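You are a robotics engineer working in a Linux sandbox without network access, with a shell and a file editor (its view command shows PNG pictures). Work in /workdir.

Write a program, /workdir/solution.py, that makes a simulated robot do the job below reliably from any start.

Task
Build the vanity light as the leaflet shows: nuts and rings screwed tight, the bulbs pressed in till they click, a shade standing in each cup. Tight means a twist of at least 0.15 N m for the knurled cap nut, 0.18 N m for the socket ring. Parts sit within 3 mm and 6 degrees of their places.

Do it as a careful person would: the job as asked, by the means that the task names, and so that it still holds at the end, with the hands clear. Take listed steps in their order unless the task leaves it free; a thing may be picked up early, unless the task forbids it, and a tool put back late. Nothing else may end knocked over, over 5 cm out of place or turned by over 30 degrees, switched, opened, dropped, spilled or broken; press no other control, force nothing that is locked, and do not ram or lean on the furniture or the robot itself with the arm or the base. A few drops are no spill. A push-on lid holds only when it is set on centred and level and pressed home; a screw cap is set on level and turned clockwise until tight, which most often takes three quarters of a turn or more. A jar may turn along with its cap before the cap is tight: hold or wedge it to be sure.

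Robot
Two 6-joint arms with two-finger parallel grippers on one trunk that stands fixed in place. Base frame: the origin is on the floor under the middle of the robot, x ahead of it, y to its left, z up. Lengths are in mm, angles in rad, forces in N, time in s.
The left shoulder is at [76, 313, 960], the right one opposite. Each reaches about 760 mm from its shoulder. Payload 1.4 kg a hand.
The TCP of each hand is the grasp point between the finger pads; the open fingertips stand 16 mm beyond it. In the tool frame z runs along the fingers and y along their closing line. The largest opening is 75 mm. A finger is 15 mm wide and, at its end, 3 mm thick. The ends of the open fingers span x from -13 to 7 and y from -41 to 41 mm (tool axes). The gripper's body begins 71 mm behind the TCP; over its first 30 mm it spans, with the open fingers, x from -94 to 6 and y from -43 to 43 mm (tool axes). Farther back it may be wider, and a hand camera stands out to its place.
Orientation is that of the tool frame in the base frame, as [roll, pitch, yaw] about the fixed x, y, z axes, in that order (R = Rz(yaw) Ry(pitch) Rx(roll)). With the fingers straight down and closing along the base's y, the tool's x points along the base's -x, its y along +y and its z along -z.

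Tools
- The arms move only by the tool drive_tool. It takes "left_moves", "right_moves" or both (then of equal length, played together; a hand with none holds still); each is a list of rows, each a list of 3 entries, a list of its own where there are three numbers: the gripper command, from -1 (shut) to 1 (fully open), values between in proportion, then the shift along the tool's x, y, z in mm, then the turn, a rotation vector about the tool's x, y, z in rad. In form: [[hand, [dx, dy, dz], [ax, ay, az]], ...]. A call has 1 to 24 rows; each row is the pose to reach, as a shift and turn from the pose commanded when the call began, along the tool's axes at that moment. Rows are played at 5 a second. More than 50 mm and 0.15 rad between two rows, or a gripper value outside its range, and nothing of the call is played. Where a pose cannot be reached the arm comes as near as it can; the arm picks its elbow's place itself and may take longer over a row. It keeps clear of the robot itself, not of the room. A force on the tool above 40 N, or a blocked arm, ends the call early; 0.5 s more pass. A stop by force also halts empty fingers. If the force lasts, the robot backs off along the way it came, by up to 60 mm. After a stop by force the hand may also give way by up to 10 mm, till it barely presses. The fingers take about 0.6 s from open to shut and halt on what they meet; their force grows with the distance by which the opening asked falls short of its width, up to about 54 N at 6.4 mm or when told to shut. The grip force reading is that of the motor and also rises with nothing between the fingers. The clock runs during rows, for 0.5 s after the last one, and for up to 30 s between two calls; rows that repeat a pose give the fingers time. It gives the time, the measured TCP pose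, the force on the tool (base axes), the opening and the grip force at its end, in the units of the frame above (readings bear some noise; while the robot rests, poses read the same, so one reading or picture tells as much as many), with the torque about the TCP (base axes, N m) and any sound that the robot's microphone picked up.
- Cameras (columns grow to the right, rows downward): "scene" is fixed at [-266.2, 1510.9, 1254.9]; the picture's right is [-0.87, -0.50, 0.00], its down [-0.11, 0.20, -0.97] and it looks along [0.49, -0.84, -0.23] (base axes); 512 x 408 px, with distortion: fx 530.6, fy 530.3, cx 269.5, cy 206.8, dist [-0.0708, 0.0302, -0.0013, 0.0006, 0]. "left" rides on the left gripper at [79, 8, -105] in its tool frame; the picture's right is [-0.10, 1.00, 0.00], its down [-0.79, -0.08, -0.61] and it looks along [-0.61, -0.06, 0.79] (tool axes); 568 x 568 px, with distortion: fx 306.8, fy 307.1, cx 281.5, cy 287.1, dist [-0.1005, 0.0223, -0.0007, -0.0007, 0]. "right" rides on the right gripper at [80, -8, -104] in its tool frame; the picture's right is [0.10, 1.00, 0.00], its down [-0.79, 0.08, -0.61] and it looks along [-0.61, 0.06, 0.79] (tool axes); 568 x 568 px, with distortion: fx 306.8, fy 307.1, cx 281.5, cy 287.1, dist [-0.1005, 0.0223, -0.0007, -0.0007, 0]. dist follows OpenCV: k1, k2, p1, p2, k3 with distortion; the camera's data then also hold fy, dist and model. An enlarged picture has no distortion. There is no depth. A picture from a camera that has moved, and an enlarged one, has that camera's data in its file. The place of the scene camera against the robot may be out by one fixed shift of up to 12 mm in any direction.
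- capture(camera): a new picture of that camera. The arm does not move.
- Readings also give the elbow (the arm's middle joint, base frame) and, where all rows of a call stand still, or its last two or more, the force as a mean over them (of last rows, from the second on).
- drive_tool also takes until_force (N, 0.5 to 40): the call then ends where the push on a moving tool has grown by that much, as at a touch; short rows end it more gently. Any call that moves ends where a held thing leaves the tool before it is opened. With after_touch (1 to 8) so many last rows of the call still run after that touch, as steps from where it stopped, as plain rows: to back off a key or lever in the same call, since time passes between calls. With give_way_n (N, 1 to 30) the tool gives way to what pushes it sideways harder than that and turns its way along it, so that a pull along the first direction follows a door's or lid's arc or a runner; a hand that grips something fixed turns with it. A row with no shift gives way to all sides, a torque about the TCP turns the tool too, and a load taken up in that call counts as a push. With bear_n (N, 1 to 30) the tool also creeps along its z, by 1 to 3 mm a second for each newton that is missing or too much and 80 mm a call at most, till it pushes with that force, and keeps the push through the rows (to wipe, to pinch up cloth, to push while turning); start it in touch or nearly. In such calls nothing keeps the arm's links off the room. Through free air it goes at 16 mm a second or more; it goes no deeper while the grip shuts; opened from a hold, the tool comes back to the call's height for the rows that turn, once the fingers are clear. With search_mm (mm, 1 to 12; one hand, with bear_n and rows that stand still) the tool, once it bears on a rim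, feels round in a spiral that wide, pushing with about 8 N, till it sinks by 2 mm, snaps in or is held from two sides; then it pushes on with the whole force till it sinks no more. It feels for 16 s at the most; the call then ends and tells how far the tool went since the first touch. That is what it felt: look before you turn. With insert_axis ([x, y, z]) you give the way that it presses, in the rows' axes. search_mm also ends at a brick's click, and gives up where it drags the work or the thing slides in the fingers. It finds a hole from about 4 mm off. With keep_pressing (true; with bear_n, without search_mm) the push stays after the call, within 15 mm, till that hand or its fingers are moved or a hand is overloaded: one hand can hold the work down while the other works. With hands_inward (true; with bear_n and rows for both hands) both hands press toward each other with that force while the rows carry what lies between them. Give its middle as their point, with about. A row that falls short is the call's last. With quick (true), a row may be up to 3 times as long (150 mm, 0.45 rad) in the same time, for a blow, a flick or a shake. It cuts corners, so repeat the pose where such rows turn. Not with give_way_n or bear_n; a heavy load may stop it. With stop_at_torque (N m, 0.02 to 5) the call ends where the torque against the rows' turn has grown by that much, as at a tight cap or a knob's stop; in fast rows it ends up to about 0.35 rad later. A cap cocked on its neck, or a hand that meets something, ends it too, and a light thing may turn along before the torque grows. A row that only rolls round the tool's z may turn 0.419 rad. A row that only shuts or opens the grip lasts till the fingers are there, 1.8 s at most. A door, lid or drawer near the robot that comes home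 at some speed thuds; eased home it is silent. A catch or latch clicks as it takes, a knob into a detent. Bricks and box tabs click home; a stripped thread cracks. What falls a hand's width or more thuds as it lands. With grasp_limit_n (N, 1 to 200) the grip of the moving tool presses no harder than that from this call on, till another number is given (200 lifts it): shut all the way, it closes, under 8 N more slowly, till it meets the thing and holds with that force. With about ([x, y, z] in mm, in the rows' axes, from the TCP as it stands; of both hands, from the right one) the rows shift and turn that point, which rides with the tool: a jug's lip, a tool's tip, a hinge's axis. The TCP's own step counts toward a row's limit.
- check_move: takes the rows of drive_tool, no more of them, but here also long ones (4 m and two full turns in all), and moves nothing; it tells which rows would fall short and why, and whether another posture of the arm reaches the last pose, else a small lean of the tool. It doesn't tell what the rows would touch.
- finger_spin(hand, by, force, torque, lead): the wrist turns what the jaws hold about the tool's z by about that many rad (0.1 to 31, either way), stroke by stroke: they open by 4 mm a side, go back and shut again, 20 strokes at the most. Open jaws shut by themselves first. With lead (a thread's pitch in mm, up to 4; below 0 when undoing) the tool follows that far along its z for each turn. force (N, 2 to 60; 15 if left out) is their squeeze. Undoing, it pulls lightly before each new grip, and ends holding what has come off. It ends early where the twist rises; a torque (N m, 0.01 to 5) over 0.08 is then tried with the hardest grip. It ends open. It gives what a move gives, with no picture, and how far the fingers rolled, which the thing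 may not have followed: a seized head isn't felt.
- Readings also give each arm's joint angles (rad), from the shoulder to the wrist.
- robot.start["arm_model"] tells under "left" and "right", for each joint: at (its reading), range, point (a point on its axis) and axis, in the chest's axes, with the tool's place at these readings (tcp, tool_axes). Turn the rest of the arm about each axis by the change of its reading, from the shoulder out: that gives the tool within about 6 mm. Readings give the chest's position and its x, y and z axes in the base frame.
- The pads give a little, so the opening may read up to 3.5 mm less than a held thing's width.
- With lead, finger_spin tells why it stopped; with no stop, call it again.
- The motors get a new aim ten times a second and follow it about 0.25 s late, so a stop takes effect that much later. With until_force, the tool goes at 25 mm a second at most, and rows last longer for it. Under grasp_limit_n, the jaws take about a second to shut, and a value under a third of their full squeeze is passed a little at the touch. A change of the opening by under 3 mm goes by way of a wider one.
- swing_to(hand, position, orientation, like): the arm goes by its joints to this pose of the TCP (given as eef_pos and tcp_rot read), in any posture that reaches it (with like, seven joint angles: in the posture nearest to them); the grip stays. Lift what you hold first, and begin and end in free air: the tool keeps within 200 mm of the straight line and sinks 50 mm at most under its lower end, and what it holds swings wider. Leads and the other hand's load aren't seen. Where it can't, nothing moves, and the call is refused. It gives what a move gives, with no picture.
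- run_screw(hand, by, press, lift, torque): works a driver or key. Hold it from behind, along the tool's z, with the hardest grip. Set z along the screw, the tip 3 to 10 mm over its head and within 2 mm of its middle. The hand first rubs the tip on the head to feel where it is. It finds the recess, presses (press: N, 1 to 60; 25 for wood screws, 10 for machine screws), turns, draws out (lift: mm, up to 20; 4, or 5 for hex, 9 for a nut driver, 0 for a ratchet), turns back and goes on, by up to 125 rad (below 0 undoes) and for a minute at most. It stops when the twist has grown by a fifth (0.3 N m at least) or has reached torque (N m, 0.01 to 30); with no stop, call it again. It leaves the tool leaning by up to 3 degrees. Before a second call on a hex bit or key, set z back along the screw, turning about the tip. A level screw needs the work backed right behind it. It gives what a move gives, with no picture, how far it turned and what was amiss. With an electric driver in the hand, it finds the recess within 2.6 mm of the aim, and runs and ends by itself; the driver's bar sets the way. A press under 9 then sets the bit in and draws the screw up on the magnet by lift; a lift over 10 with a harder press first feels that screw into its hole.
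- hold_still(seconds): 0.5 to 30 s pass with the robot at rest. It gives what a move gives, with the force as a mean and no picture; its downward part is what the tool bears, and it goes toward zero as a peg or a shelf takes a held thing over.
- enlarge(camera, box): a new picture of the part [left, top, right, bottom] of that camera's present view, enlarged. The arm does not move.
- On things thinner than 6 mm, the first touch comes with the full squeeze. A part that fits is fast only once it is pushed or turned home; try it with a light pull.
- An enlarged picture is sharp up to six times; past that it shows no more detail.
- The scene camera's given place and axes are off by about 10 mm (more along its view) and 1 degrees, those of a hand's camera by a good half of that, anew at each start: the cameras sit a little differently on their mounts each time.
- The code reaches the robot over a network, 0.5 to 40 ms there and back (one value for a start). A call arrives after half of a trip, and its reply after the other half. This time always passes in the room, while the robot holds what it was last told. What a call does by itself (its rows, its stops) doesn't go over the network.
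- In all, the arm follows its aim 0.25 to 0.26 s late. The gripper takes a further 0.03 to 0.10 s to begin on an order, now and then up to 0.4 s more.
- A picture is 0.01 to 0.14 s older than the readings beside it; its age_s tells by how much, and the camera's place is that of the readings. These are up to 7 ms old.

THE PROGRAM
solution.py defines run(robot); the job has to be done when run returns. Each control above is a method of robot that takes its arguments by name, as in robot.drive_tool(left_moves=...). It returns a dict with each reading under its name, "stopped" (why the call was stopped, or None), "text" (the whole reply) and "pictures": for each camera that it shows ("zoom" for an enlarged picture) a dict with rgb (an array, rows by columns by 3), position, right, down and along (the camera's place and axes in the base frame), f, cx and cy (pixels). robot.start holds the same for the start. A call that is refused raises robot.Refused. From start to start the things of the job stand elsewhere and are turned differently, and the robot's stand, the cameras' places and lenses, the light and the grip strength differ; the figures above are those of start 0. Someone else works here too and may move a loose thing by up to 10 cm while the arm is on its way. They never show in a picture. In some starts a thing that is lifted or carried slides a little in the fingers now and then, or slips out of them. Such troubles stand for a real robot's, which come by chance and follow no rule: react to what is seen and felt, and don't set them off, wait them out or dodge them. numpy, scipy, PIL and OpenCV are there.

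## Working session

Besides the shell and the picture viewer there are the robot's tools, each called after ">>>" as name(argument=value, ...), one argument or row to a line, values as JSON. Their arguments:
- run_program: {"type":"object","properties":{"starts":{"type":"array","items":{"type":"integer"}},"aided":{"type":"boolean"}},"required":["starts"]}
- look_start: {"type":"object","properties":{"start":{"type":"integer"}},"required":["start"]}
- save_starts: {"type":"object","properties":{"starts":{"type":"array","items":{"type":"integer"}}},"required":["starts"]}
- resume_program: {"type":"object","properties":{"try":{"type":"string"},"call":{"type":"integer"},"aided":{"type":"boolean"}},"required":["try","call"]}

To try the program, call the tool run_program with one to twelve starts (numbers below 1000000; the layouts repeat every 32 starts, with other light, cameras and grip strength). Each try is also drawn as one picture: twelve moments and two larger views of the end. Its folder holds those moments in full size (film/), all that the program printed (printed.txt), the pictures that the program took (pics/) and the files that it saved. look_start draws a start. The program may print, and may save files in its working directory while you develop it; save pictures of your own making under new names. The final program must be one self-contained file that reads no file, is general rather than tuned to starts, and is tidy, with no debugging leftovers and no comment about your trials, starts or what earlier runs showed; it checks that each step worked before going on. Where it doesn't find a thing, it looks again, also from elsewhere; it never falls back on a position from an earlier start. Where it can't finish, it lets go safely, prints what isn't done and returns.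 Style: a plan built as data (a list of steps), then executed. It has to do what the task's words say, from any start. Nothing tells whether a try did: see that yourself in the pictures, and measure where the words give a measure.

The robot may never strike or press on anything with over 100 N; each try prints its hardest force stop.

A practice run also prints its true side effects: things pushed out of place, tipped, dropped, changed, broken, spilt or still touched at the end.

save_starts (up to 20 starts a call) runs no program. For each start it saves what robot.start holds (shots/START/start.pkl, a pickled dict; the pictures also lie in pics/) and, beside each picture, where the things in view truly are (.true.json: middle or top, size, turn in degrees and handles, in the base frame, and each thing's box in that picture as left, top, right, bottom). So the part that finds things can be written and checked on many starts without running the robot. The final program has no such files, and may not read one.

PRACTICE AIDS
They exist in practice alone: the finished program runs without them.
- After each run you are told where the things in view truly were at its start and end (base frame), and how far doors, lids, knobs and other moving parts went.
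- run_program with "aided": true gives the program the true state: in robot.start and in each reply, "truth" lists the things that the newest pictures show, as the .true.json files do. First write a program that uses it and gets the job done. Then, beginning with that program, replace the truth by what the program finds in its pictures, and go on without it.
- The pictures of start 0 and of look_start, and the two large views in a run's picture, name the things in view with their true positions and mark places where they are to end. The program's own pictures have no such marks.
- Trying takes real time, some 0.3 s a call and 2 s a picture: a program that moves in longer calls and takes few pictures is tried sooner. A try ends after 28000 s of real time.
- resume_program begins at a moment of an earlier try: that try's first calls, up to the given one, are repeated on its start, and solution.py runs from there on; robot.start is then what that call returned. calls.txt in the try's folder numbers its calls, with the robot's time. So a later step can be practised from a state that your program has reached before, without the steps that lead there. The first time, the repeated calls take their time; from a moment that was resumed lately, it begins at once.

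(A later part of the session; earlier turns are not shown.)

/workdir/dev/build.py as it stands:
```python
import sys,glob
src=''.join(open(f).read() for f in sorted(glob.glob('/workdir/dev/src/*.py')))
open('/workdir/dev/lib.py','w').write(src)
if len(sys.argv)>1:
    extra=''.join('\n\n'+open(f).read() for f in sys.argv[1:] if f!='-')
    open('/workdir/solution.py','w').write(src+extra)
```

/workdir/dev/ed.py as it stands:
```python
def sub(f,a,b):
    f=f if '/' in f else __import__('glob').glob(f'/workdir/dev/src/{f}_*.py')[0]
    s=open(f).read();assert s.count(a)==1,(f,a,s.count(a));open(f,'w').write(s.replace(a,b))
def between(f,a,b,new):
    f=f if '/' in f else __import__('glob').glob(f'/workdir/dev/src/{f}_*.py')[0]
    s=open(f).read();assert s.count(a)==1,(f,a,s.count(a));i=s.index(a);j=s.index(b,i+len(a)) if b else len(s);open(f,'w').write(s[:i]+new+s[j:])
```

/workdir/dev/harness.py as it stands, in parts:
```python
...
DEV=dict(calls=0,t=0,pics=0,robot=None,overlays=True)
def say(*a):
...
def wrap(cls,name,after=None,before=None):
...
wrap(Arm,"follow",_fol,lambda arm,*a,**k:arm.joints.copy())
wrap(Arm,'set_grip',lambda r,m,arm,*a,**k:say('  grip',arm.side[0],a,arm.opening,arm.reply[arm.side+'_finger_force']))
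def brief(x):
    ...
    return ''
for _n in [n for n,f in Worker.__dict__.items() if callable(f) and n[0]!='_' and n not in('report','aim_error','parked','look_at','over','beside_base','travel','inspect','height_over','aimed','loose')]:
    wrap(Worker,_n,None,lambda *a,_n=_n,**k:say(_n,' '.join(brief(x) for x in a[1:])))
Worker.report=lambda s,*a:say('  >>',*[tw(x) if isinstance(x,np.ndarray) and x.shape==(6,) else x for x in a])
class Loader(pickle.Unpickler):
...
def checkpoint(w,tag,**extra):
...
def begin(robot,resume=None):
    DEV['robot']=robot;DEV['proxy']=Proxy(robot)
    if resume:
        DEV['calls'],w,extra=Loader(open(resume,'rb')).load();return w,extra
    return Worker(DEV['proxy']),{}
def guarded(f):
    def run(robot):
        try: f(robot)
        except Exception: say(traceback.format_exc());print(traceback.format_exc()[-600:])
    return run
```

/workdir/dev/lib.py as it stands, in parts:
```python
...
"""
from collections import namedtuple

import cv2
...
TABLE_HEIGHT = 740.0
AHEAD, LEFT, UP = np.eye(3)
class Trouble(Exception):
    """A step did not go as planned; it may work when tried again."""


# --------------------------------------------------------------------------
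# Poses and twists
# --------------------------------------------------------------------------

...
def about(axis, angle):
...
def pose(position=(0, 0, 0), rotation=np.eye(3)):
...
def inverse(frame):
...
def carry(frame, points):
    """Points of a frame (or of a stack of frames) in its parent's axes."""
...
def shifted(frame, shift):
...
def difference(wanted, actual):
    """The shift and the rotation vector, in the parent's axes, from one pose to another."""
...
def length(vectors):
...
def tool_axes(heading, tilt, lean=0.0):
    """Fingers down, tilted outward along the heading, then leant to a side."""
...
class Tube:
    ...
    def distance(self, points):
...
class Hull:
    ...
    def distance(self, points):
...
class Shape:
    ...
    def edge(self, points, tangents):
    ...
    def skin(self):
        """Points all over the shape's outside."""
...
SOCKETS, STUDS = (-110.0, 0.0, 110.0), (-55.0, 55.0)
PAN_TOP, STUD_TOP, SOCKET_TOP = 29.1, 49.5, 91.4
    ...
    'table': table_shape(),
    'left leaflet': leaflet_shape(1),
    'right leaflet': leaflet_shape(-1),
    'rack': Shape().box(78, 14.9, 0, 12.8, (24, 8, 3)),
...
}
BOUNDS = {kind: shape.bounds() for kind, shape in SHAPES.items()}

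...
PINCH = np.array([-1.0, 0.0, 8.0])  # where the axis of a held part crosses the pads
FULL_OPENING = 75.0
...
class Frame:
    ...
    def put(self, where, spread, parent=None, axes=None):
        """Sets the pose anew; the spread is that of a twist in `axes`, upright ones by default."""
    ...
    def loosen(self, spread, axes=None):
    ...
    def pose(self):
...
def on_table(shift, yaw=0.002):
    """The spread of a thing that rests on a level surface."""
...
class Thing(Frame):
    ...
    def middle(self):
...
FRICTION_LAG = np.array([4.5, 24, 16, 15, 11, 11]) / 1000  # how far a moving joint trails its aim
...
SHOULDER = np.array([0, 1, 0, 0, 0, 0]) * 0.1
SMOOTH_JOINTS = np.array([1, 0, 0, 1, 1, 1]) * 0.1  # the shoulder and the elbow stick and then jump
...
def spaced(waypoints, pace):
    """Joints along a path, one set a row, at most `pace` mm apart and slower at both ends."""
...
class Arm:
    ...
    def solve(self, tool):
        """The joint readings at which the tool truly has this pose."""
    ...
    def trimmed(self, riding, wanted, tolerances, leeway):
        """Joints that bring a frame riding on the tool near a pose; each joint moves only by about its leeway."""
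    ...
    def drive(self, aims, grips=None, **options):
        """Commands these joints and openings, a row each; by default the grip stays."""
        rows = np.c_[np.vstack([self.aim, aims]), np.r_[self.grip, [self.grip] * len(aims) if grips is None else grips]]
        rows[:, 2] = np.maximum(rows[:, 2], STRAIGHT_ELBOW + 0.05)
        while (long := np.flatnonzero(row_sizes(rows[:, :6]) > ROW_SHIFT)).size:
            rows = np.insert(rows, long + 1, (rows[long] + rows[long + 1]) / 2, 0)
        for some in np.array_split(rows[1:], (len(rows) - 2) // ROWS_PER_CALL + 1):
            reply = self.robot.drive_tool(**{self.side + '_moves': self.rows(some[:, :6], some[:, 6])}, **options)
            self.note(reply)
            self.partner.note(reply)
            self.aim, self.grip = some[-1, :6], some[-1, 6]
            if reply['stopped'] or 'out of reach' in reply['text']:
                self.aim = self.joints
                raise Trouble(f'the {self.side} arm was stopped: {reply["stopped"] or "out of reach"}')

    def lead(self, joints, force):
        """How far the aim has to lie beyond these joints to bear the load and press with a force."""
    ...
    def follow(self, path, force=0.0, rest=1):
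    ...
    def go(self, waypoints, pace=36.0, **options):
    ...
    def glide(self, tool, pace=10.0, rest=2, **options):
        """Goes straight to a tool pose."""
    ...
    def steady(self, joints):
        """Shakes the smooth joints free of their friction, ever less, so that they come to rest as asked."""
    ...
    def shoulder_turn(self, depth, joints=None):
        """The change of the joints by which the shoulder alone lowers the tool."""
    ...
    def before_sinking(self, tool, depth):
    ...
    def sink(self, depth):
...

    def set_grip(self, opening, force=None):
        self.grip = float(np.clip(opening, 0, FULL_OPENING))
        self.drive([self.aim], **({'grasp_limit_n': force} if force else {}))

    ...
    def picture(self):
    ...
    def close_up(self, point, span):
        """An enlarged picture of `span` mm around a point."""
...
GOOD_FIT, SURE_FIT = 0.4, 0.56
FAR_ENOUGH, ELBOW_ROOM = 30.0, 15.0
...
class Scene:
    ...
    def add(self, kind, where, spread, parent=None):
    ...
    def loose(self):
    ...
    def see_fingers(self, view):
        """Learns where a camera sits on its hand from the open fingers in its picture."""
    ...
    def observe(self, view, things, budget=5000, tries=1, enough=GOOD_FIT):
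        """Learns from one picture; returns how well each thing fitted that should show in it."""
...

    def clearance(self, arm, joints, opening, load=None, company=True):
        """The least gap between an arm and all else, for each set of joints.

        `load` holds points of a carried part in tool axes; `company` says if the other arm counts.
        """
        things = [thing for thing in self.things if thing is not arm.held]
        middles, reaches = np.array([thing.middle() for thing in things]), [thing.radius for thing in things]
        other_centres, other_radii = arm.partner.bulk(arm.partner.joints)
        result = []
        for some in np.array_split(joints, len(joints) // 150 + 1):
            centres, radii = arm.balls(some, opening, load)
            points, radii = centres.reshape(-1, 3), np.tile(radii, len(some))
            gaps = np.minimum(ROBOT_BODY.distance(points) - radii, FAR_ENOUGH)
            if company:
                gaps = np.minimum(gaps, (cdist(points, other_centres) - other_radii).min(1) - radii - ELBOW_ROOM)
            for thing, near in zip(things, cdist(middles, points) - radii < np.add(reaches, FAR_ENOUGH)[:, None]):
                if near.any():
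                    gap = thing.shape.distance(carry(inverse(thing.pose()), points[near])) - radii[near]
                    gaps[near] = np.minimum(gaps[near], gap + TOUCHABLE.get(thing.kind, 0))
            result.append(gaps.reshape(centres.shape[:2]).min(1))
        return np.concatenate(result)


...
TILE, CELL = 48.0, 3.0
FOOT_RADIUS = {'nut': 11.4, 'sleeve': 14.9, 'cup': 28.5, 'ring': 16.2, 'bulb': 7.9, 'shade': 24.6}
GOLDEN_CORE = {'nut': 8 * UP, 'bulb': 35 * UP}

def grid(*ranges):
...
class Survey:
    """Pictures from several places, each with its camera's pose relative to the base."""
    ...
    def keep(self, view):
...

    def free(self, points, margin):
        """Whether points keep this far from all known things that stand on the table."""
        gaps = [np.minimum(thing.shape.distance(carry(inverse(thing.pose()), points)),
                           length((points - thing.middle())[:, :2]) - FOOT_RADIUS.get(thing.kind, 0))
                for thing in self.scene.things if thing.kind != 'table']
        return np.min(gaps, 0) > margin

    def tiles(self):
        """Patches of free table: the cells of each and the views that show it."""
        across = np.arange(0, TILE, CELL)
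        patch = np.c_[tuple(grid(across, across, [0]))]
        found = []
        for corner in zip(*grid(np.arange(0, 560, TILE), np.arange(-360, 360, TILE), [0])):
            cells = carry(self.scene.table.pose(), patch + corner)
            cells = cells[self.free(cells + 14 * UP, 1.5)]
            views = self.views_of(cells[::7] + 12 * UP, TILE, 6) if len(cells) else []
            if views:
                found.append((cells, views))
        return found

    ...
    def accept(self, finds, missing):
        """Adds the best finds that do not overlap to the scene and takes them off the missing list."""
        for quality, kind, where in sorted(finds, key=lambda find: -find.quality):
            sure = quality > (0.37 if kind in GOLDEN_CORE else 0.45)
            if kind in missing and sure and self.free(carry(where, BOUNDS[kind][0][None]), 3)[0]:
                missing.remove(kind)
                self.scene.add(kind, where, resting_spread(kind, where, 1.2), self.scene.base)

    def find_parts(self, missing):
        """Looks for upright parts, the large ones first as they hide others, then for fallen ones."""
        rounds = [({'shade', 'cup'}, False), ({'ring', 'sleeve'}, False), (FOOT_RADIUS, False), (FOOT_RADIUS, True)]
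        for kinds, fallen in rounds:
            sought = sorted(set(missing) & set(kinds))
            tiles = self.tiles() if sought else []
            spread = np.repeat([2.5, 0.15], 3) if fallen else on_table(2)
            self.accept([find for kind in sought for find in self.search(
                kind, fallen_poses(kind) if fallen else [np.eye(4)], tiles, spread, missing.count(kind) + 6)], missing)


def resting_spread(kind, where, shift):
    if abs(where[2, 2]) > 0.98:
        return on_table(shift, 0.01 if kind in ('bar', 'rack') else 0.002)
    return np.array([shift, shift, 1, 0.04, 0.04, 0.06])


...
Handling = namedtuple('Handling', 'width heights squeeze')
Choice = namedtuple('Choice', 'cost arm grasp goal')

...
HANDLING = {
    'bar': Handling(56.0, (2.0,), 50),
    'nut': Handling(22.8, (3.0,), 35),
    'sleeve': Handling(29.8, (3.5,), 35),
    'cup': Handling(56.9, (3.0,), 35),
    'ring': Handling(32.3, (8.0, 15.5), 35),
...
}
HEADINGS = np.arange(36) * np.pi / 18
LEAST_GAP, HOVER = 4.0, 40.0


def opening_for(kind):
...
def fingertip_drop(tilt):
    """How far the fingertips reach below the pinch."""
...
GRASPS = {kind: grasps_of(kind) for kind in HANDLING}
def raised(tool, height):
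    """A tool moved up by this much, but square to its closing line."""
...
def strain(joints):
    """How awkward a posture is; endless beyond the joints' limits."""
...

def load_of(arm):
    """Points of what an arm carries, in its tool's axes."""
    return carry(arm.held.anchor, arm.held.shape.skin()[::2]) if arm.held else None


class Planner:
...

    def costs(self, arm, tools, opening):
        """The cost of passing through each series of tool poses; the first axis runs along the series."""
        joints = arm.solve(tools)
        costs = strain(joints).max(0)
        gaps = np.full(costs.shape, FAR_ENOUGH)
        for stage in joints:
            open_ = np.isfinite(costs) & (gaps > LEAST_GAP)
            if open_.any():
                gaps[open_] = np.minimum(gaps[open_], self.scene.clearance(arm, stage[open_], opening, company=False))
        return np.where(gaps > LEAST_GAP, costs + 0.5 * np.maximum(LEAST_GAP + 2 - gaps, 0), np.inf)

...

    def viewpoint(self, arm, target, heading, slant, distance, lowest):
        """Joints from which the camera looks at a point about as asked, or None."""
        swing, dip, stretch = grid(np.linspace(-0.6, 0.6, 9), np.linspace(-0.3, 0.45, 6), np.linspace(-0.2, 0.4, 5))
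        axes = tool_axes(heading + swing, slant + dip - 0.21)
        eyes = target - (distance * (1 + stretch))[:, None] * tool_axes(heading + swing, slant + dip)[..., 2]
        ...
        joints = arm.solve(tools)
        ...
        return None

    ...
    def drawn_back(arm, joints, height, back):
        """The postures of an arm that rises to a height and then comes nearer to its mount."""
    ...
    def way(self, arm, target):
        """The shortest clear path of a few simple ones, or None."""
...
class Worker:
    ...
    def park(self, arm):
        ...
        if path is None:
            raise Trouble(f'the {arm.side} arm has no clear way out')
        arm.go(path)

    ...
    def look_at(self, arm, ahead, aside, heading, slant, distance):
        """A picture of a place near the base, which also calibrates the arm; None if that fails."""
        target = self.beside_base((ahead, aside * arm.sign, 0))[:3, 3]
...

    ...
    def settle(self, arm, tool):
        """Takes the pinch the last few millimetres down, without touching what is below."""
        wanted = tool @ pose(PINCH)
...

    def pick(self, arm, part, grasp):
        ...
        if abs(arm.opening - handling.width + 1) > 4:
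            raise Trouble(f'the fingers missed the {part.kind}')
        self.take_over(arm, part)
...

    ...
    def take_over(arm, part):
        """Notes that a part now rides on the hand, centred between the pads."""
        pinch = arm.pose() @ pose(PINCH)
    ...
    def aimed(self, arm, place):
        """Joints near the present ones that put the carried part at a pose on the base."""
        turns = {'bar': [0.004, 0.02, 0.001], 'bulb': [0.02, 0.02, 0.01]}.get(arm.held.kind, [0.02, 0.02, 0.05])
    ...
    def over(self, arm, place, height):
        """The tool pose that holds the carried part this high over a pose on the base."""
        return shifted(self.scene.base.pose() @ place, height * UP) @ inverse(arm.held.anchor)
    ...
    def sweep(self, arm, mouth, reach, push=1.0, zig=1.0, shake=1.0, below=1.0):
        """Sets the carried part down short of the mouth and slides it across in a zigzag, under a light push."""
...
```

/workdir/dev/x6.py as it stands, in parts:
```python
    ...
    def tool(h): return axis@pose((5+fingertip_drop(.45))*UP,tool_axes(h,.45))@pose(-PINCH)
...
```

```bash
cd /workdir/dev; python3 - <<'E'
from ed import *
sub('a',"from collections import namedtuple\n","from collections import Counter, namedtuple\nfrom itertools import permutations\n")
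sub('h',"'bar': Handling(56.0, (2.0,), 50)","'bar': Handling(56.0, (2.5,), 50)")
sub('h',"HEADINGS = np","""# The height of a part's foot on the base: clear of all, where it meets its mouth, where it comes to rest, and at the end.
FITS = {
    'bar': Fit(SOCKET_TOP, SOCKET_TOP, PAN_TOP, PAN_TOP),
    'nut': Fit(STUD_TOP, STUD_TOP, 44.6, 38.0),
    'sleeve': Fit(SOCKET_TOP, SOCKET_TOP, 38.0, 38.0),
    'cup': Fit(SOCKET_TOP, SOCKET_TOP, 57.7, 57.7),
    'ring': Fit(SOCKET_TOP, SOCKET_TOP, 70.0, 61.5),
    'bulb': Fit(SOCKET_TOP, SOCKET_TOP, 82.0, 79.1),
    'shade': Fit(133.0, 73.6, 61.5, 61.5),
}
SCREWING_HEIGHT = {'nut': 5.0, 'ring': 16.5}  # of the fingertips over the seat
HEADINGS = np""")
sub('h',"Choice = namedtuple('Choice', 'cost arm grasp goal')","Fit = namedtuple('Fit', 'clear mouth rest seat')\nChoice = namedtuple('Choice', 'cost arm grasp')")
sub('h',"LEAST_GAP, HOVER = 4.0, 40.0","LEAST_GAP, HOVER = 4.0, 40.0\nDETOUR = 12.0  # what it costs to set a part down and take it anew")
sub('h',"def load_of(arm):",'''def spins_of(kind):
    """The turns about its own axis that leave a part looking the same."""
    return pose(rotation=about(UP, HEADINGS[::18 if kind in ('bar', 'bulb') else 1]))


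def load_of(arm):''')
between('h',"    def costs(self","    def viewpoint(",'''    def costs(self, arm, tools, opening, rise, least=LEAST_GAP):
        """The cost of each tool pose, coming to it from `rise` above."""
        joints = arm.solve(np.array([raised(tools, height) for height in np.linspace(0, rise, int(rise / 25 + 1.9))]))
        costs = strain(joints).max(0)
        gaps = np.full(costs.shape, FAR_ENOUGH)
        for stage in joints:
            left = np.isfinite(costs) & (gaps > least)
            if left.any():
                gaps[left] = np.minimum(gaps[left], self.scene.clearance(arm, stage[left], opening, company=False))
        return np.where(gaps > least, costs + 0.5 * np.maximum(LEAST_GAP + 2 - gaps, 0), np.inf)

    def grasp_costs(self, kind, where, rise=HOVER):
        """For each arm and grasp, the cost of holding a part at this pose."""
        tools = where @ GRASPS[kind][0]
        level = np.abs(tools[..., 2, 1]) < (1 if kind == 'bar' else 0.1)
        costs = np.full((2,) + level.shape, np.inf)
        for i, arm in enumerate(self.scene.arms):
            costs[i, level] = self.costs(arm, tools[level], opening_for(kind), rise)
        return costs

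    def placement(self, kind, x):
        """The lowest pose at which a part has to be held for its place, and the rise that clears the way."""
        height = FITS[kind].rest + (8 if kind == 'bar' else 0)
        return self.scene.base.pose() @ pose((x, 0, height)), FITS[kind].clear + 12 - height

    def match(self, kind, picking, placing):
        """The best arm and grasp for both ends of a carry."""
        grasps, costs = GRASPS[kind]
        shifts = range(0, grasps.shape[1], grasps.shape[1] // len(spins_of(kind)))
        totals = costs[:, None] + picking + 1.5 * np.min([np.roll(placing, shift, -1) for shift in shifts], 0)
        side, row, column = np.unravel_index(totals.argmin(), totals.shape)
        return Choice(totals.min(), self.scene.arms[side], grasps[row, column])

    def choose(self, kind, places):
        """The part for the first of these places, so that the others are served well too, and how to take it."""
        parts = [part for part in self.scene.loose() if part.kind == kind]
        if not parts:
            raise Trouble(f'no {kind} is in sight')
        picking = {part: self.grasp_costs(kind, part.pose()) for part in parts}
        placing = [self.grasp_costs(kind, *self.placement(kind, x)) for x in places[:len(parts)]]
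        direct = {part: [self.match(kind, picking[part], costs) for costs in placing] for part in parts}
        part = min(permutations(parts, len(placing)), key=lambda order: sum(
            min(direct[part][i].cost, DETOUR if np.isfinite(picking[part]).any() else 9 * DETOUR / (i + 1))
            for i, part in enumerate(order)))[0]
        options = [direct[part][0]]
        if options[0].cost > DETOUR:
            for _, there, onward in self.stopovers(part, placing[0]):
                first = self.match(kind, picking[part], there)
                options.append(first._replace(cost=first.cost + onward + DETOUR / 2))
        best = min(options, key=lambda option: option.cost)
        if not np.isfinite(best.cost):
            raise Trouble(f'the {kind} cannot be brought to its place')
        return part, best

    def spots(self, part):
        """A few free places on the table where a part can stand; the bar's jut out over the edge."""
        if part.kind == 'bar':
            ahead, aside, yaws = grid([14, 40], np.arange(-100, 101, 25), [np.pi / 2])
        else:
            ahead, aside, yaws = grid(np.arange(45, 220, 25), np.arange(-300, 301, 25), [0])
        places = self.scene.table.pose() @ pose(np.c_[ahead, aside, 0 * ahead], about(UP, yaws))
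        room = self.scene.room_at(carry(places, part.shape.skin()[::4]), part).min(1)
        merit = np.minimum(room, 60) - 0.15 * length(places[:, :2, 3] - [400, 0]) - 0.5 * ahead * (part.kind == 'bar')
        chosen = []
        for i in np.argsort(-merit):
            if room[i] > 8 and len(chosen) < 8 and all(length(places[i, :3, 3] - other[:3, 3]) > 60 for other in chosen):
                chosen.append(places[i])
        turns = HEADINGS[:18:6] if part.kind == 'bulb' else [0]
        return [place @ pose(rotation=about(UP, yaw)) for place in chosen for yaw in turns]

    def stopovers(self, part, placing):
        """Free places, each with the grasp costs there and the cost of the carry from there to the base."""
        for spot in self.spots(part):
            there = self.grasp_costs(part.kind, spot)
            yield spot, there, self.match(part.kind, there, placing).cost

    def best_spin(self, arm, where, rise):
        """The cost and the best turn about its axis for bringing the carried part to a pose."""
        spins = spins_of(arm.held.kind)
        costs = self.costs(arm, where @ spins @ inverse(arm.held.anchor), opening_for(arm.held.kind), rise, 2.0)
        return costs.min(), spins[costs.argmin()]

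    def stroke(self, kind, x):
        """The arm and the tool poses on the base, in clockwise order, of a long clear stroke round a threaded part."""
        tilts, headings = np.arange(-0.15, 1.25, 0.1)[:, None], np.pi / 2 - np.arange(-30, 31) * 0.08
        heights = FITS[kind].seat + SCREWING_HEIGHT[kind] + fingertip_drop(tilts)
        tools = pose(x * AHEAD + heights[..., None] * UP, tool_axes(headings, tilts)) @ pose(-PINCH)
        options = []
        for arm in self.scene.arms:
            costs = self.costs(arm, self.scene.base.pose() @ tools, HANDLING[kind].width + 10, 0, 2.5)
            reach = self.costs(arm, self.scene.base.pose() @ tools[:, ::2], HANDLING[kind].width + 10, HOVER, 2.5)
            for count in range(2, 13):
                worst = np.lib.stride_tricks.sliding_window_view(costs, 2 * count + 1, 1).max(2)[:, ::2]
                totals = 25 / count + 0.5 * worst + 0.2 * reach[:, :worst.shape[1]]
                row, first = np.unravel_index(totals.argmin(), totals.shape)
                options.append((totals.min(), arm, tools[row, 2 * first:2 * (first + count) + 1]))
        cost, arm, tools = min(options, key=lambda option: option[0])
        if not np.isfinite(cost):
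            raise Trouble(f'there is no room to turn the {kind}')
        return arm, tools

''')
sub('f',"    def clearance(self",'''    def room_at(self, points, leave_out=None):
        """How far points are from all that stands on the table."""
        gaps = [np.minimum(thing.shape.distance(carry(inverse(thing.pose()), points.reshape(-1, 3))),
                           length((points.reshape(-1, 3) - thing.middle())[:, :2]) - FOOT_RADIUS.get(thing.kind, 0))
                for thing in self.things if thing.kind != 'table' and thing is not leave_out]
        return np.min(gaps, 0).reshape(points.shape[:-1])

    def clearance(self''')
sub('g',"FOOT_RADIUS = {'nut': 11.4, 'sleeve': 14.9, 'cup': 28.5, 'ring': 16.2, 'bulb': 7.9, 'shade': 24.6}\n","")
sub('b',"BOUNDS = {","FOOT_RADIUS = {'nut': 11.4, 'sleeve': 14.9, 'cup': 28.5, 'ring': 16.2, 'bulb': 7.9, 'shade': 24.6}\nBOUNDS = {")
between('g',"    def free(self","    def tiles(","")
sub('g',"cells[self.free(cells + 14 * UP, 1.5)]","cells[self.scene.room_at(cells + 14 * UP) > 1.5]")
sub('g',"self.free(carry(where, BOUNDS[kind][0][None]), 3)[0]:","self.scene.room_at(carry(where, BOUNDS[kind][0])) > 3:")
sub('g',"""            sure = quality > (0.37 if kind in GOLDEN_CORE else 0.45)
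            if kind in missing and sure and""","""            if kind in missing and quality > sure_find(kind) and""")
sub('g',"    def find_parts(self",'''    def refit(self, thing, where, spread, enough):
        """Fits a known thing anew from a guess; says if it was found."""
        self.scene.things.remove(thing)
        find = self.fit(thing.kind, where, spread)
        self.scene.things.append(thing)
        if find.quality > enough:
            thing.put(find.where, resting_spread(thing.kind, find.where, 1), self.scene.base)
        return find.quality > enough

    def find_bar(self, expected):
        """Tries poses ever farther from the expected one."""
        along, across, yaws = grid(*[np.arange(-2, 3) * 55] * 2, np.arange(-2, 3) * 0.25)
        finds = []
        for i in np.argsort(np.hypot(along, across) + 300 * np.abs(yaws)):
            finds.append(self.fit('bar', expected @ pose((along[i], across[i], 0), about(UP, yaws[i])), on_table(20, 0.07)))
            if finds[-1].quality > SURE_FIT:
                break
        return finds

    def find_parts(self''')
sub('g',"def resting_spread(",'''def sure_find(kind):
    return 0.37 if kind in GOLDEN_CORE else 0.45


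def resting_spread(''')
E
cat > src/i_skills.py <<'E'


# --------------------------------------------------------------------------
# The worker: looking round, fetching parts and fitting them
# --------------------------------------------------------------------------

# Places to look at, ahead of and beside the base's middle, with the heading, slant and distance of the look.
LOOKS = np.array([(-60, 0, -0.5, 0.7, 450), (-40, 30, -1.3, 0.5, 380), (-50, 60, 0.1, 0.45, 330),
                  (-20, -20, -0.8, 0.85, 300), (-170, 40, 0.45, 0.25, 330), (-150, 230, 0, 0.25, 340),
                  (70, 260, 0, 0.65, 370), (-70, 260, -1.3, 0.5, 360), (-10, 200, -0.7, 0.45, 330)])
LOOK_SPREAD = np.array([40, 40, 0.35, 0.12, 30])
# The fixtures: where to expect each from the base's middle, its turn, and how far off that may be.
FIXTURES = [('table', (-280, 0, 0), 0, on_table(8, 0.01)),
            ('left leaflet', (55, 195, 0), 0, np.array([12, 12, 0.1, 0.002, 0.04, 0.005])),
            ('right leaflet', (55, -195, 0), 0, np.array([12, 12, 0.1, 0.002, 0.04, 0.005])),
            ('rack', (-90, 0, 0), -np.pi / 2, on_table(10, 0.03))]
GRIP_PLAY = np.array([1.0, 0.1, 1.0, 0.005, 0.03, 0.005])  # how a part can move between the pads
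TIGHT_TWIST = 0.34  # N m, about twice what the leaflet asks for


class Worker:
    def __init__(self, robot, needed):
        """`needed` lists the kind and the place of each part of the lamp."""
        self.scene = Scene(robot)
        self.planner = Planner(self.scene)
        self.scene.base = self.scene.add('base', pose((560, -40, TABLE_HEIGHT), about(UP, -np.pi / 2)), on_table(55, 0.03))
        self.needed, self.mounted, self.fixtures = needed, {}, []

    def beside_base(self, place, yaw=0.0):
        return self.scene.base.pose() @ pose(rotation=about(UP, np.pi / 2)) @ pose(place, about(UP, yaw))

    def offset(self, part, place):
        """Where a part is from a pose on the base."""
        return (inverse(self.scene.base.pose() @ place) @ part.pose())[:3, 3]

    def report(self, *what):
        pass

    # Getting about

    def park(self, arm):
        parked = arm.solve(pose((300, 450 * arm.sign, 1020), tool_axes(0, 0.2)))
        if np.abs(arm.joints - parked).max() > 0.1:
            path = self.planner.way(arm, parked)
            if path is None:
                raise Trouble(f'the {arm.side} arm has no clear way out')
            arm.go(path)

    def travel(self, arm, joints):
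        self.park(arm.partner)
        path = self.planner.way(arm, joints)
        if path is None:
            raise Trouble(f'the {arm.side} arm has no clear way')
        arm.go(path)

    # Looking

    def look_at(self, arm, ahead, aside, heading, slant, distance):
        """A picture of a place near the base, which also calibrates the arm; None if that fails."""
        target = self.beside_base((ahead, aside * arm.sign, 0))[:3, 3]
        joints = self.planner.viewpoint(arm, target, heading * arm.sign, slant, distance, TABLE_HEIGHT + 160)
        if joints is None or self.planner.way(arm, joints) is None:
            return None
        arm.grip = FULL_OPENING
        self.travel(arm, joints)
        view = arm.picture()
        self.scene.see_fingers(view)
        tries, enough = (2, GOOD_FIT) if arm.calibrated else (30, SURE_FIT)
        arm.calibrated |= self.scene.observe(view, [self.scene.base], 10000, tries, enough).get(self.scene.base, 0) > enough
        return view if arm.calibrated else None

    def find_base(self, looks):
        for arm in self.scene.arms:
            self.park(arm.partner)
            if any(self.look_at(arm, *look) for look in looks):
                self.fixtures = [self.scene.add(kind, self.beside_base(place, yaw), on_table(1), self.scene.base)
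                                 for kind, place, yaw, _ in FIXTURES]
                self.scene.table = self.fixtures[0]
                return
        raise Trouble('the base is not in sight')

    def take_stock(self):
        """Brings the scene up to date; while parts are missing, looks again from other places."""
        for stray in (0, 1, 1.5):
            looks = LOOKS + stray * LOOK_SPREAD * self.scene.random.normal(size=LOOKS.shape)
            if not self.fixtures:
                self.find_base(looks)
            survey = Survey(self.scene)
            for arm in self.scene.arms:
                self.park(arm.partner)
                for view in filter(None, (self.look_at(arm, *look) for look in looks)):
                    survey.keep(view)
            if not self.find_parts(survey):
                return

    def find_parts(self, survey):
        """Keeps the loose parts that the survey confirms and seeks the others; returns the kinds not found."""
        for part in self.scene.loose():
            if not survey.refit(part, part.pose(), resting_spread(part.kind, part.pose(), 2), 0.8 * sure_find(part.kind)):
                self.scene.things.remove(part)
        known = Counter(thing.kind for thing in self.scene.things)
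        missing = list((Counter(kind for kind, _ in self.needed) - known).elements())
        self.fit_fixtures(survey)
        if 'bar' in missing:
            survey.accept(survey.find_bar(self.beside_base((-220, 0, 0), -np.pi / 2)), missing)
        survey.find_parts(missing)
        self.fit_fixtures(survey)
        self.report('missing', missing)
        return missing

    def fit_fixtures(self, survey):
        for thing, (_, place, yaw, spread) in zip(self.fixtures, FIXTURES):
            survey.refit(thing, self.beside_base(place, yaw), spread, 0.3)

    def check_around(self, arm, point):
        """Makes sure that the loose parts near a point still stand where they stood."""
        fits = self.scene.observe(arm.picture(), [self.scene.base] + self.scene.loose(), tries=3)
        for part, quality in fits.items():
            if part is not self.scene.base and quality < GOOD_FIT and length(part.middle() - point) < 200:
                self.measure(arm, part, [part], resting_spread(part.kind, part.pose(), 1.5), 0.25)

    def measure(self, arm, part, things, spread, enough=GOOD_FIT, axes=None):
        """Fits a part and some other things in a close view, more widely if the first try fails."""
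        view = arm.picture() if part.kind == 'bar' else arm.close_up(part.middle(), max(100, 2.6 * part.radius))
        for widening, tries in ((1, 1), (3, 8)):
            part.loosen(widening * np.asarray(spread), axes)
            if self.scene.observe(view, things, tries=tries).get(part, 0) > enough:
                return
            things = [part]
        raise Trouble(f'the {part.kind} is not where it should be')

    def inspect(self, arm, play):
        """Measures the carried part against the base."""
        self.measure(arm, arm.held, [self.scene.base, arm.held], play * GRIP_PLAY, 0.3, arm.pose() @ pose(PINCH))

    # Taking and leaving

    def settle(self, arm, tool):
        """Takes the pinch the last few millimetres down, without touching what is below."""
        wanted = tool @ pose(PINCH)
        for _ in range(3):
            lowered = arm.trimmed(pose(PINCH), wanted, [9, 9, 0.1, 9, 9, 9], SHOULDER)
            miss = difference(wanted, arm.pose(lowered) @ pose(PINCH))[:3]
            if abs(miss @ tool[:3, 1]) < 2 and abs(miss @ np.cross(tool[:3, 1], UP)) < 1.5:
                break
            arm.steady(arm.trimmed(pose(PINCH), wanted, [0.3, 0.3, 0.1, 0.01, 0.01, 0.02], SHOULDER + SMOOTH_JOINTS))
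        arm.sink((arm.pose() @ pose(PINCH) - wanted)[2, 3])

    def pick(self, arm, part, grasp):
        handling = HANDLING[part.kind]
        hover = arm.solve(raised(part.pose() @ grasp, HOVER))
        arm.grip = opening_for(part.kind)
        self.travel(arm, self.planner.drawn_back(arm, hover, TABLE_HEIGHT + 150, 0)[0])
        self.check_around(arm, part.middle())
        self.travel(arm, hover)
        self.measure(arm, part, [part], resting_spread(part.kind, part.pose(), 1))
        arm.glide(arm.before_sinking(part.pose() @ grasp, 6))
        self.measure(arm, part, [part], resting_spread(part.kind, part.pose(), 0.5), 0.3)
        self.settle(arm, part.pose() @ grasp)
        self.report('grasp', difference(part.pose() @ grasp @ pose(PINCH), arm.pose() @ pose(PINCH)))
        arm.set_grip(0, handling.squeeze)
        if abs(arm.opening - handling.width + 1) > 4:
            raise Trouble(f'the fingers missed the {part.kind}')
        self.take_over(arm, part)
        arm.glide(raised(arm.pose(), HOVER), 14)

    @staticmethod
    def take_over(arm, part):
        """Notes that a part now rides on the hand, centred between the pads."""
        pinch = arm.pose() @ pose(PINCH)
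        gripped = carry(inverse(part.pose()), pinch[:3, 3]) * ([1, 0, 1] if part.kind == 'bar' else UP)
        off_centre = carry(inverse(pinch) @ part.pose(), gripped)[1]
        part.put(shifted(part.pose(), -off_centre * pinch[:3, 1]), [1, 0.3, 1, 0.02, 0.04, 0.03], arm, pinch)
        arm.held = part

    def let_go(self, arm, where, rise):
        """Opens the hand from a part that comes to rest at this pose, and draws it up."""
        part, arm.held = arm.held, None
        part.put(where, on_table(1, 0.02), self.scene.base)
        arm.follow([arm.joints], rest=0)
        arm.set_grip(opening_for(part.kind))
        arm.glide(raised(arm.pose(), rise), 14)

    def set_down(self, arm, placing=None):
        """Stands the carried part on a free spot, if possible on one from which it can go to its place."""
        part, options = arm.held, []
        for spot, _, onward in self.planner.stopovers(part, 0 * GRASPS[part.kind][0][..., 0, 0] if placing is None else placing):
            cost, spin = self.planner.best_spin(arm, spot, HOVER)
            options.append((cost + min(onward, 9 * DETOUR), spot @ spin))
        cost, spot = min(options, key=lambda option: option[0], default=(np.inf, None))
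        if not np.isfinite(cost):
            raise Trouble(f'there is no room to set the {part.kind} down')
        self.travel(arm, arm.solve(shifted(spot, 25 * UP) @ inverse(part.anchor)))
        self.scene.observe(arm.picture(), [self.scene.base] + [other for other in self.scene.loose() if other is not part])
        self.inspect(arm, 2)
        arm.glide(arm.before_sinking(spot @ inverse(part.anchor), 6))
        self.settle(arm, shifted(spot, -UP) @ inverse(part.anchor))
        self.let_go(arm, shifted(spot, (part.pose() - spot)[:3, 3] * [1, 1, 0]), HOVER)

    def fetch(self, kind, x):
        """Takes a part in such a way that it can go to its place; returns the arm and the part's turn there."""
        places = [x] + [other for key, other in self.needed if key == kind and other != x and (kind, other) not in self.mounted]
        for _ in range(3):
            part, (cost, arm, grasp) = self.planner.choose(kind, places)
            self.report('choice', arm.side, cost, np.degrees(np.arctan2(-grasp[2, 0], -grasp[2, 2])), grasp[:3, 3])
            self.pick(arm, part, grasp)
            self.inspect(arm, 2)
            cost, spin = self.planner.best_spin(arm, *self.planner.placement(kind, x))
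            if cost < DETOUR:
                return arm, spin
            self.set_down(arm, self.planner.grasp_costs(kind, *self.planner.placement(kind, x)))
        raise Trouble(f'no grasp suits the {kind}')

    # Fitting

    def over(self, arm, place, height):
        """The tool pose that holds the carried part this high over a pose on the base."""
        return shifted(self.scene.base.pose() @ place, height * UP) @ inverse(arm.held.anchor)

    def aimed(self, arm, place):
        """Joints near the present ones that put the carried part at a pose on the base."""
        turns = {'bar': [0.004, 0.02, 0.001], 'bulb': [0.02, 0.02, 0.01]}.get(arm.held.kind, [0.02, 0.02, 0.05])
        return arm.trimmed(arm.held.anchor, self.scene.base.pose() @ place, [0.1] * 3 + turns, SHOULDER + SMOOTH_JOINTS)

    def enter(self, arm, mouth):
        """Gets the carried part into or over its mouth, searching ever wider."""
        part = arm.held
        for reach in (0.5, 2.5, 3.5) if part.kind == 'shade' else (1.8, 2.5, 3.5, 4.5):
            arm.glide(arm.before_sinking(self.over(arm, mouth, 0), 6), 6)
            self.inspect(arm, 0.7)
            arm.sweep(self.aimed(arm, shifted(mouth, -UP)), reach)
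            self.report('swept', reach, difference(part.pose(), self.scene.base.pose() @ mouth))
            arm.follow([self.aimed(arm, shifted(mouth, -5 * UP))], rest=2)
            self.inspect(arm, 0.7)
            self.report('entered', difference(part.pose(), self.scene.base.pose() @ mouth))
            if self.offset(part, mouth)[2] < -2:
                return
            arm.glide(raised(arm.pose(), 8), 6)
        raise Trouble(f'the {part.kind} did not go on')

    def lower(self, arm, place):
        """Lets the carried part slide down as far as the fingers can follow."""
        heights = np.arange(0, 9, 2.0)
        tools = np.array([self.over(arm, place, height) for height in heights])
        height = heights[np.argmax(self.scene.clearance(arm, arm.solve(tools), opening_for(arm.held.kind)) > 2)]
        if self.offset(arm.held, place)[2] > height + 2:
            arm.glide(self.over(arm, place, height), 6)
        for _ in range(3):
            self.report('lowered', height, self.offset(arm.held, place))
            if self.offset(arm.held, place)[2] < height + 2.5:
                return
            arm.sweep(self.aimed(arm, shifted(place, height * UP)), 0)
        raise Trouble(f'the {arm.held.kind} is stuck on its way down')

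    def check_seat(self, arm, part, place):
        self.measure(arm, part, [self.scene.base, part], [0.5, 0.5, 1.5, 0.01, 0.01, 0.005], 0.3)
        offset = self.offset(part, place)
        self.report('seat', offset)
        if length(offset[:2]) > 3 or abs(offset[2]) > 2.5:
            raise Trouble(f'the {part.kind} does not sit in its place')

    def put_on(self, kind, x):
        fit = FITS[kind]
        arm, spin = self.fetch(kind, x)
        part = arm.held
        clear, mouth, rest = (pose((x, 0, height)) @ spin for height in fit[:3])
        self.travel(arm, arm.solve(self.over(arm, clear, 18)))
        if kind != 'bar':
            self.scene.observe(arm.picture(), [self.scene.base])
        self.inspect(arm, 2)
        if fit.clear > fit.mouth:
            arm.glide(self.over(arm, mouth, 22))
            arm.steady(self.aimed(arm, shifted(mouth, 6 * UP)))
        self.enter(arm, mouth)
        self.lower(arm, rest)
        self.let_go(arm, self.scene.base.pose() @ rest, fit.clear + 12 - fit.rest)
        self.check_seat(arm, part, rest)
        part.fitted, self.mounted[kind, x] = True, part

    def screw_tight(self, kind, x):
        part, width = self.mounted[kind, x], HANDLING[kind].width
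        arm, tools = self.planner.stroke(kind, x)
        arm.grip = width + 10
        self.travel(arm, arm.solve(raised(self.scene.base.pose() @ tools[0], HOVER)))
        self.measure(arm, part, [self.scene.base, part], [0.2, 0.2, 3, 0, 0, 0], 0.3)
        arm.glide(self.scene.base.pose() @ tools[0])
        path = arm.solve(self.scene.base.pose() @ tools)
        arm.follow(spaced(path, 44))
        idle, turned, stroke = arm.twist(), 0.0, 0.08 * (len(tools) - 1)
        self.report('stroke', arm.side, stroke, idle, arm.pose()[2, :3])
        while turned < 30 * np.pi:
            twist = arm.stroke(path, width + 10, width - 4) - idle
            turned += stroke
            self.report('turned', turned, twist, arm.opening, arm.reply[arm.side + '_finger_force'])
            if twist > 0.13 and self.tighten(arm, path, width, idle):
                break
        else:
            raise Trouble(f'the {kind} turns without getting tight')
        arm.follow([arm.joints], rest=0)
        arm.set_grip(width + 10)
        arm.go(path[:np.argmin(length(path - arm.joints)) + 1][::-1])
        arm.glide(raised(arm.pose(), HOVER), 14)
        part.put(self.scene.base.pose() @ pose((x, 0, FITS[kind].seat)), [0.3, 0.3, 1, 0, 0, 0], self.scene.base)
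        self.check_seat(arm, part, pose((x, 0, FITS[kind].seat)))

    def tighten(self, arm, path, width, idle):
        """One stroke in small steps with the hardest grip; says if the twist got high enough."""
        arm.follow([arm.joints], rest=0)
        arm.set_grip(width + 10)
        arm.go(path[:np.argmin(length(path - arm.joints)) + 1][::-1], 44)
        arm.set_grip(0, 200)
        for joints in path[1:]:
            arm.follow([joints])
            self.report('tighten', arm.twist() - idle)
            if arm.twist() - idle > TIGHT_TWIST:
                return True
        return False
E
python3 - <<'E'
from ed import *
sub('e',"    def set_grip(",'''    def sweep(self, centre, reach):
        """Sets the carried part down short of a posture and slides it across in a zigzag, under a light push."""
        slopes = self.slopes(self.held.anchor[:3, 3], centre)
        onward = np.eye(6)[3] * np.sign(slopes[2, 3])
        onward += self.shoulder_turn(slopes[2] @ onward)
        onward /= length(slopes[:2] @ onward)
        if reach:
            self.steady(centre - reach * onward)
        path = centre + np.outer(np.r_[[-reach] * 3, np.linspace(-reach, 1.5 * reach, 20)], onward)
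        path[:2, 1] = np.linspace(self.joints[1], path[2, 1], 4)[1:3]
        sway = FRICTION_LAG * [1, 0, 0, 1.3, 2.2 * np.sign(slopes[:, 0] @ slopes[:, 4]), 1.3]
        sway[0] += (reach + 1) / length(slopes[:, 0])
        beat = np.resize([1.0, 1, -1, -1], 23)[:, None].repeat(6, 1)
        beat[:, 3], beat[:2] = np.resize([1, -1], 23), 0
        self.drive(path + sway * beat + self.lead(centre, -1.3 * UP) + FRICTION_LAG * (SHOULDER > 0))

    def twist(self):
        """The torque that resists a clockwise turn, seen from above, with the joints' friction in it."""
        return self.reply[self.side + '_wrist_torque'][2]

    def stroke(self, path, wide, narrow):
        """Goes back along a path with open fingers and forth with shut ones; returns the twist at its end."""
        back = spaced(np.vstack([self.joints, path[:np.argmin(length(path - self.joints)) + 1][::-1]]), 46)
        aims = self.aims(np.vstack([back, spaced(path, 46)]))
        aims = [self.aim] + aims[:len(back)] + [aims[len(back) - 1]] + aims[len(back):] + aims[-1:]
        try:
            self.drive(aims, [wide] * (len(back) + 1) + [narrow] * (len(aims) - len(back) - 1), grasp_limit_n=200)
        except Slip:
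            return np.inf
        return self.twist()

    def set_grip(''')
sub('e',"""                raise Trouble(f'the {self.side} arm was stopped""","""                if 'left the tool' in reply['text']:
                    raise Slip(f'the {self.side} hand lost its hold')
                raise Trouble(f'the {self.side} arm was stopped""")
sub('a','''it may work when tried again."""
''','''it may work when tried again."""


class Slip(Trouble):
    """What the fingers held has moved in them or left them."""
''')
E
cat > src/j_plan.py <<'E'

    # Getting out of trouble

    def withdraw(self, arm):
        """Frees a hand: what it still holds is set down on the table, and the arm is parked."""
        part = arm.held
        if part and arm.opening < HANDLING[part.kind].width - 5:
            arm.held = None
            part.put(part.pose(), on_table(1), self.scene.base)
        if not arm.held:
            arm.set_grip(arm.opening + 14)
        height = TABLE_HEIGHT + 150 + (part.radius if arm.held else 0)
        if arm.pose()[2, 3] < height:
            arm.go([self.planner.drawn_back(arm, arm.joints, z, 0)[0] for z in np.linspace(arm.pose()[2, 3], height, 6)], 14)
        if arm.held:
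            self.set_down(arm)
        self.park(arm)

    def carry_out(self, step):
        """Does one step; after trouble it frees the hands, looks round and tries again."""
        for attempt in range(ATTEMPTS):
            try:
                if attempt:
                    for arm in sorted(self.scene.arms, key=lambda arm: abs(arm.pose()[1, 3])):
                        self.withdraw(arm)
                if attempt or not self.fixtures:
                    self.take_stock()
                step.action(self, step.kind, step.place)
                return True
            except Trouble as trouble:
                print(f'{describe(step)}: {trouble}')
        return False


# --------------------------------------------------------------------------
# The job, in the leaflet's order. A place is measured along the base from its middle.
# --------------------------------------------------------------------------

Step = namedtuple('Step', 'action kind place')

LAMPS = (0.0, -110.0, 110.0)
ATTEMPTS = 5
PLAN = [
    Step(Worker.put_on, 'bar', 0.0),
    *(Step(action, 'nut', x) for x in STUDS for action in (Worker.put_on, Worker.screw_tight)),
    *(Step(Worker.put_on, 'sleeve', x) for x in LAMPS),
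    *(Step(Worker.put_on, 'cup', x) for x in LAMPS),
    *(Step(action, 'ring', x) for x in LAMPS for action in (Worker.put_on, Worker.screw_tight)),
    *(Step(Worker.put_on, 'bulb', x) for x in LAMPS),
    *(Step(Worker.put_on, 'shade', x) for x in LAMPS),
]


def describe(step):
    return f'{step.action.__name__.replace("_", " ")} the {step.kind} at {step.place:+.0f} mm'


def run(robot):
    worker = Worker(robot, list(dict.fromkeys((step.kind, step.place) for step in PLAN)))
    steps = list(PLAN)
    while steps and worker.carry_out(steps[0]):
        steps.pop(0)
    for arm in worker.scene.arms:
        worker.withdraw(arm)
    print('Not done: ' + '; '.join(map(describe, steps)) if steps else 'The lamp is built.')
E
python3 - <<'E'
from ed import *
between('./harness.py',"for _n in [n for n,f","Worker.report=","""for _n in ('take_stock','find_base','pick','set_down','enter','lower','let_go','withdraw','tighten','check_around','fetch','check_seat','press_home'):
    wrap(Worker,_n,None,lambda *a,_n=_n,**k:say(_n,' '.join(brief(x) for x in a[1:])))
wrap(Worker,'take_stock',lambda r,m,w:say('scene',[brief(t) for t in w.scene.things]))
_print=print
def print(*a,**k):
    if not k: say('PRINT',*a)
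    _print(*a,**k)
""")
sub('./harness.py',"return Worker(DEV['proxy']),{}","return Worker(DEV['proxy'],list(dict.fromkeys((s.kind,s.place) for s in PLAN))),{}")
between('./harness.py',"def guarded(f):","",'''def guarded(f):
    def run(robot):
        try: f(robot)
        except Exception: say(traceback.format_exc());_print(traceback.format_exc()[-300:])
    return run
def steps(w,todo):
    for i in todo:
        say('STEP',i,describe(PLAN[i]));checkpoint(w,'step %d'%i,step=i)
        if not w.carry_out(PLAN[i]): return False
    checkpoint(w,'end');return True
''')
E
cat > x1.py <<'E'
ATTEMPTS=2
@guarded
def run(robot):
    w,_=begin(robot);w.take_stock()
    steps(w,[0,1,2,5,8,11])
E
python3 build.py harness.py x1.py; python3 -c "import lib"; python3 -m pyflakes lib.py 2>&1 | head
```

```text
python3.13: No module named pyflakes
```

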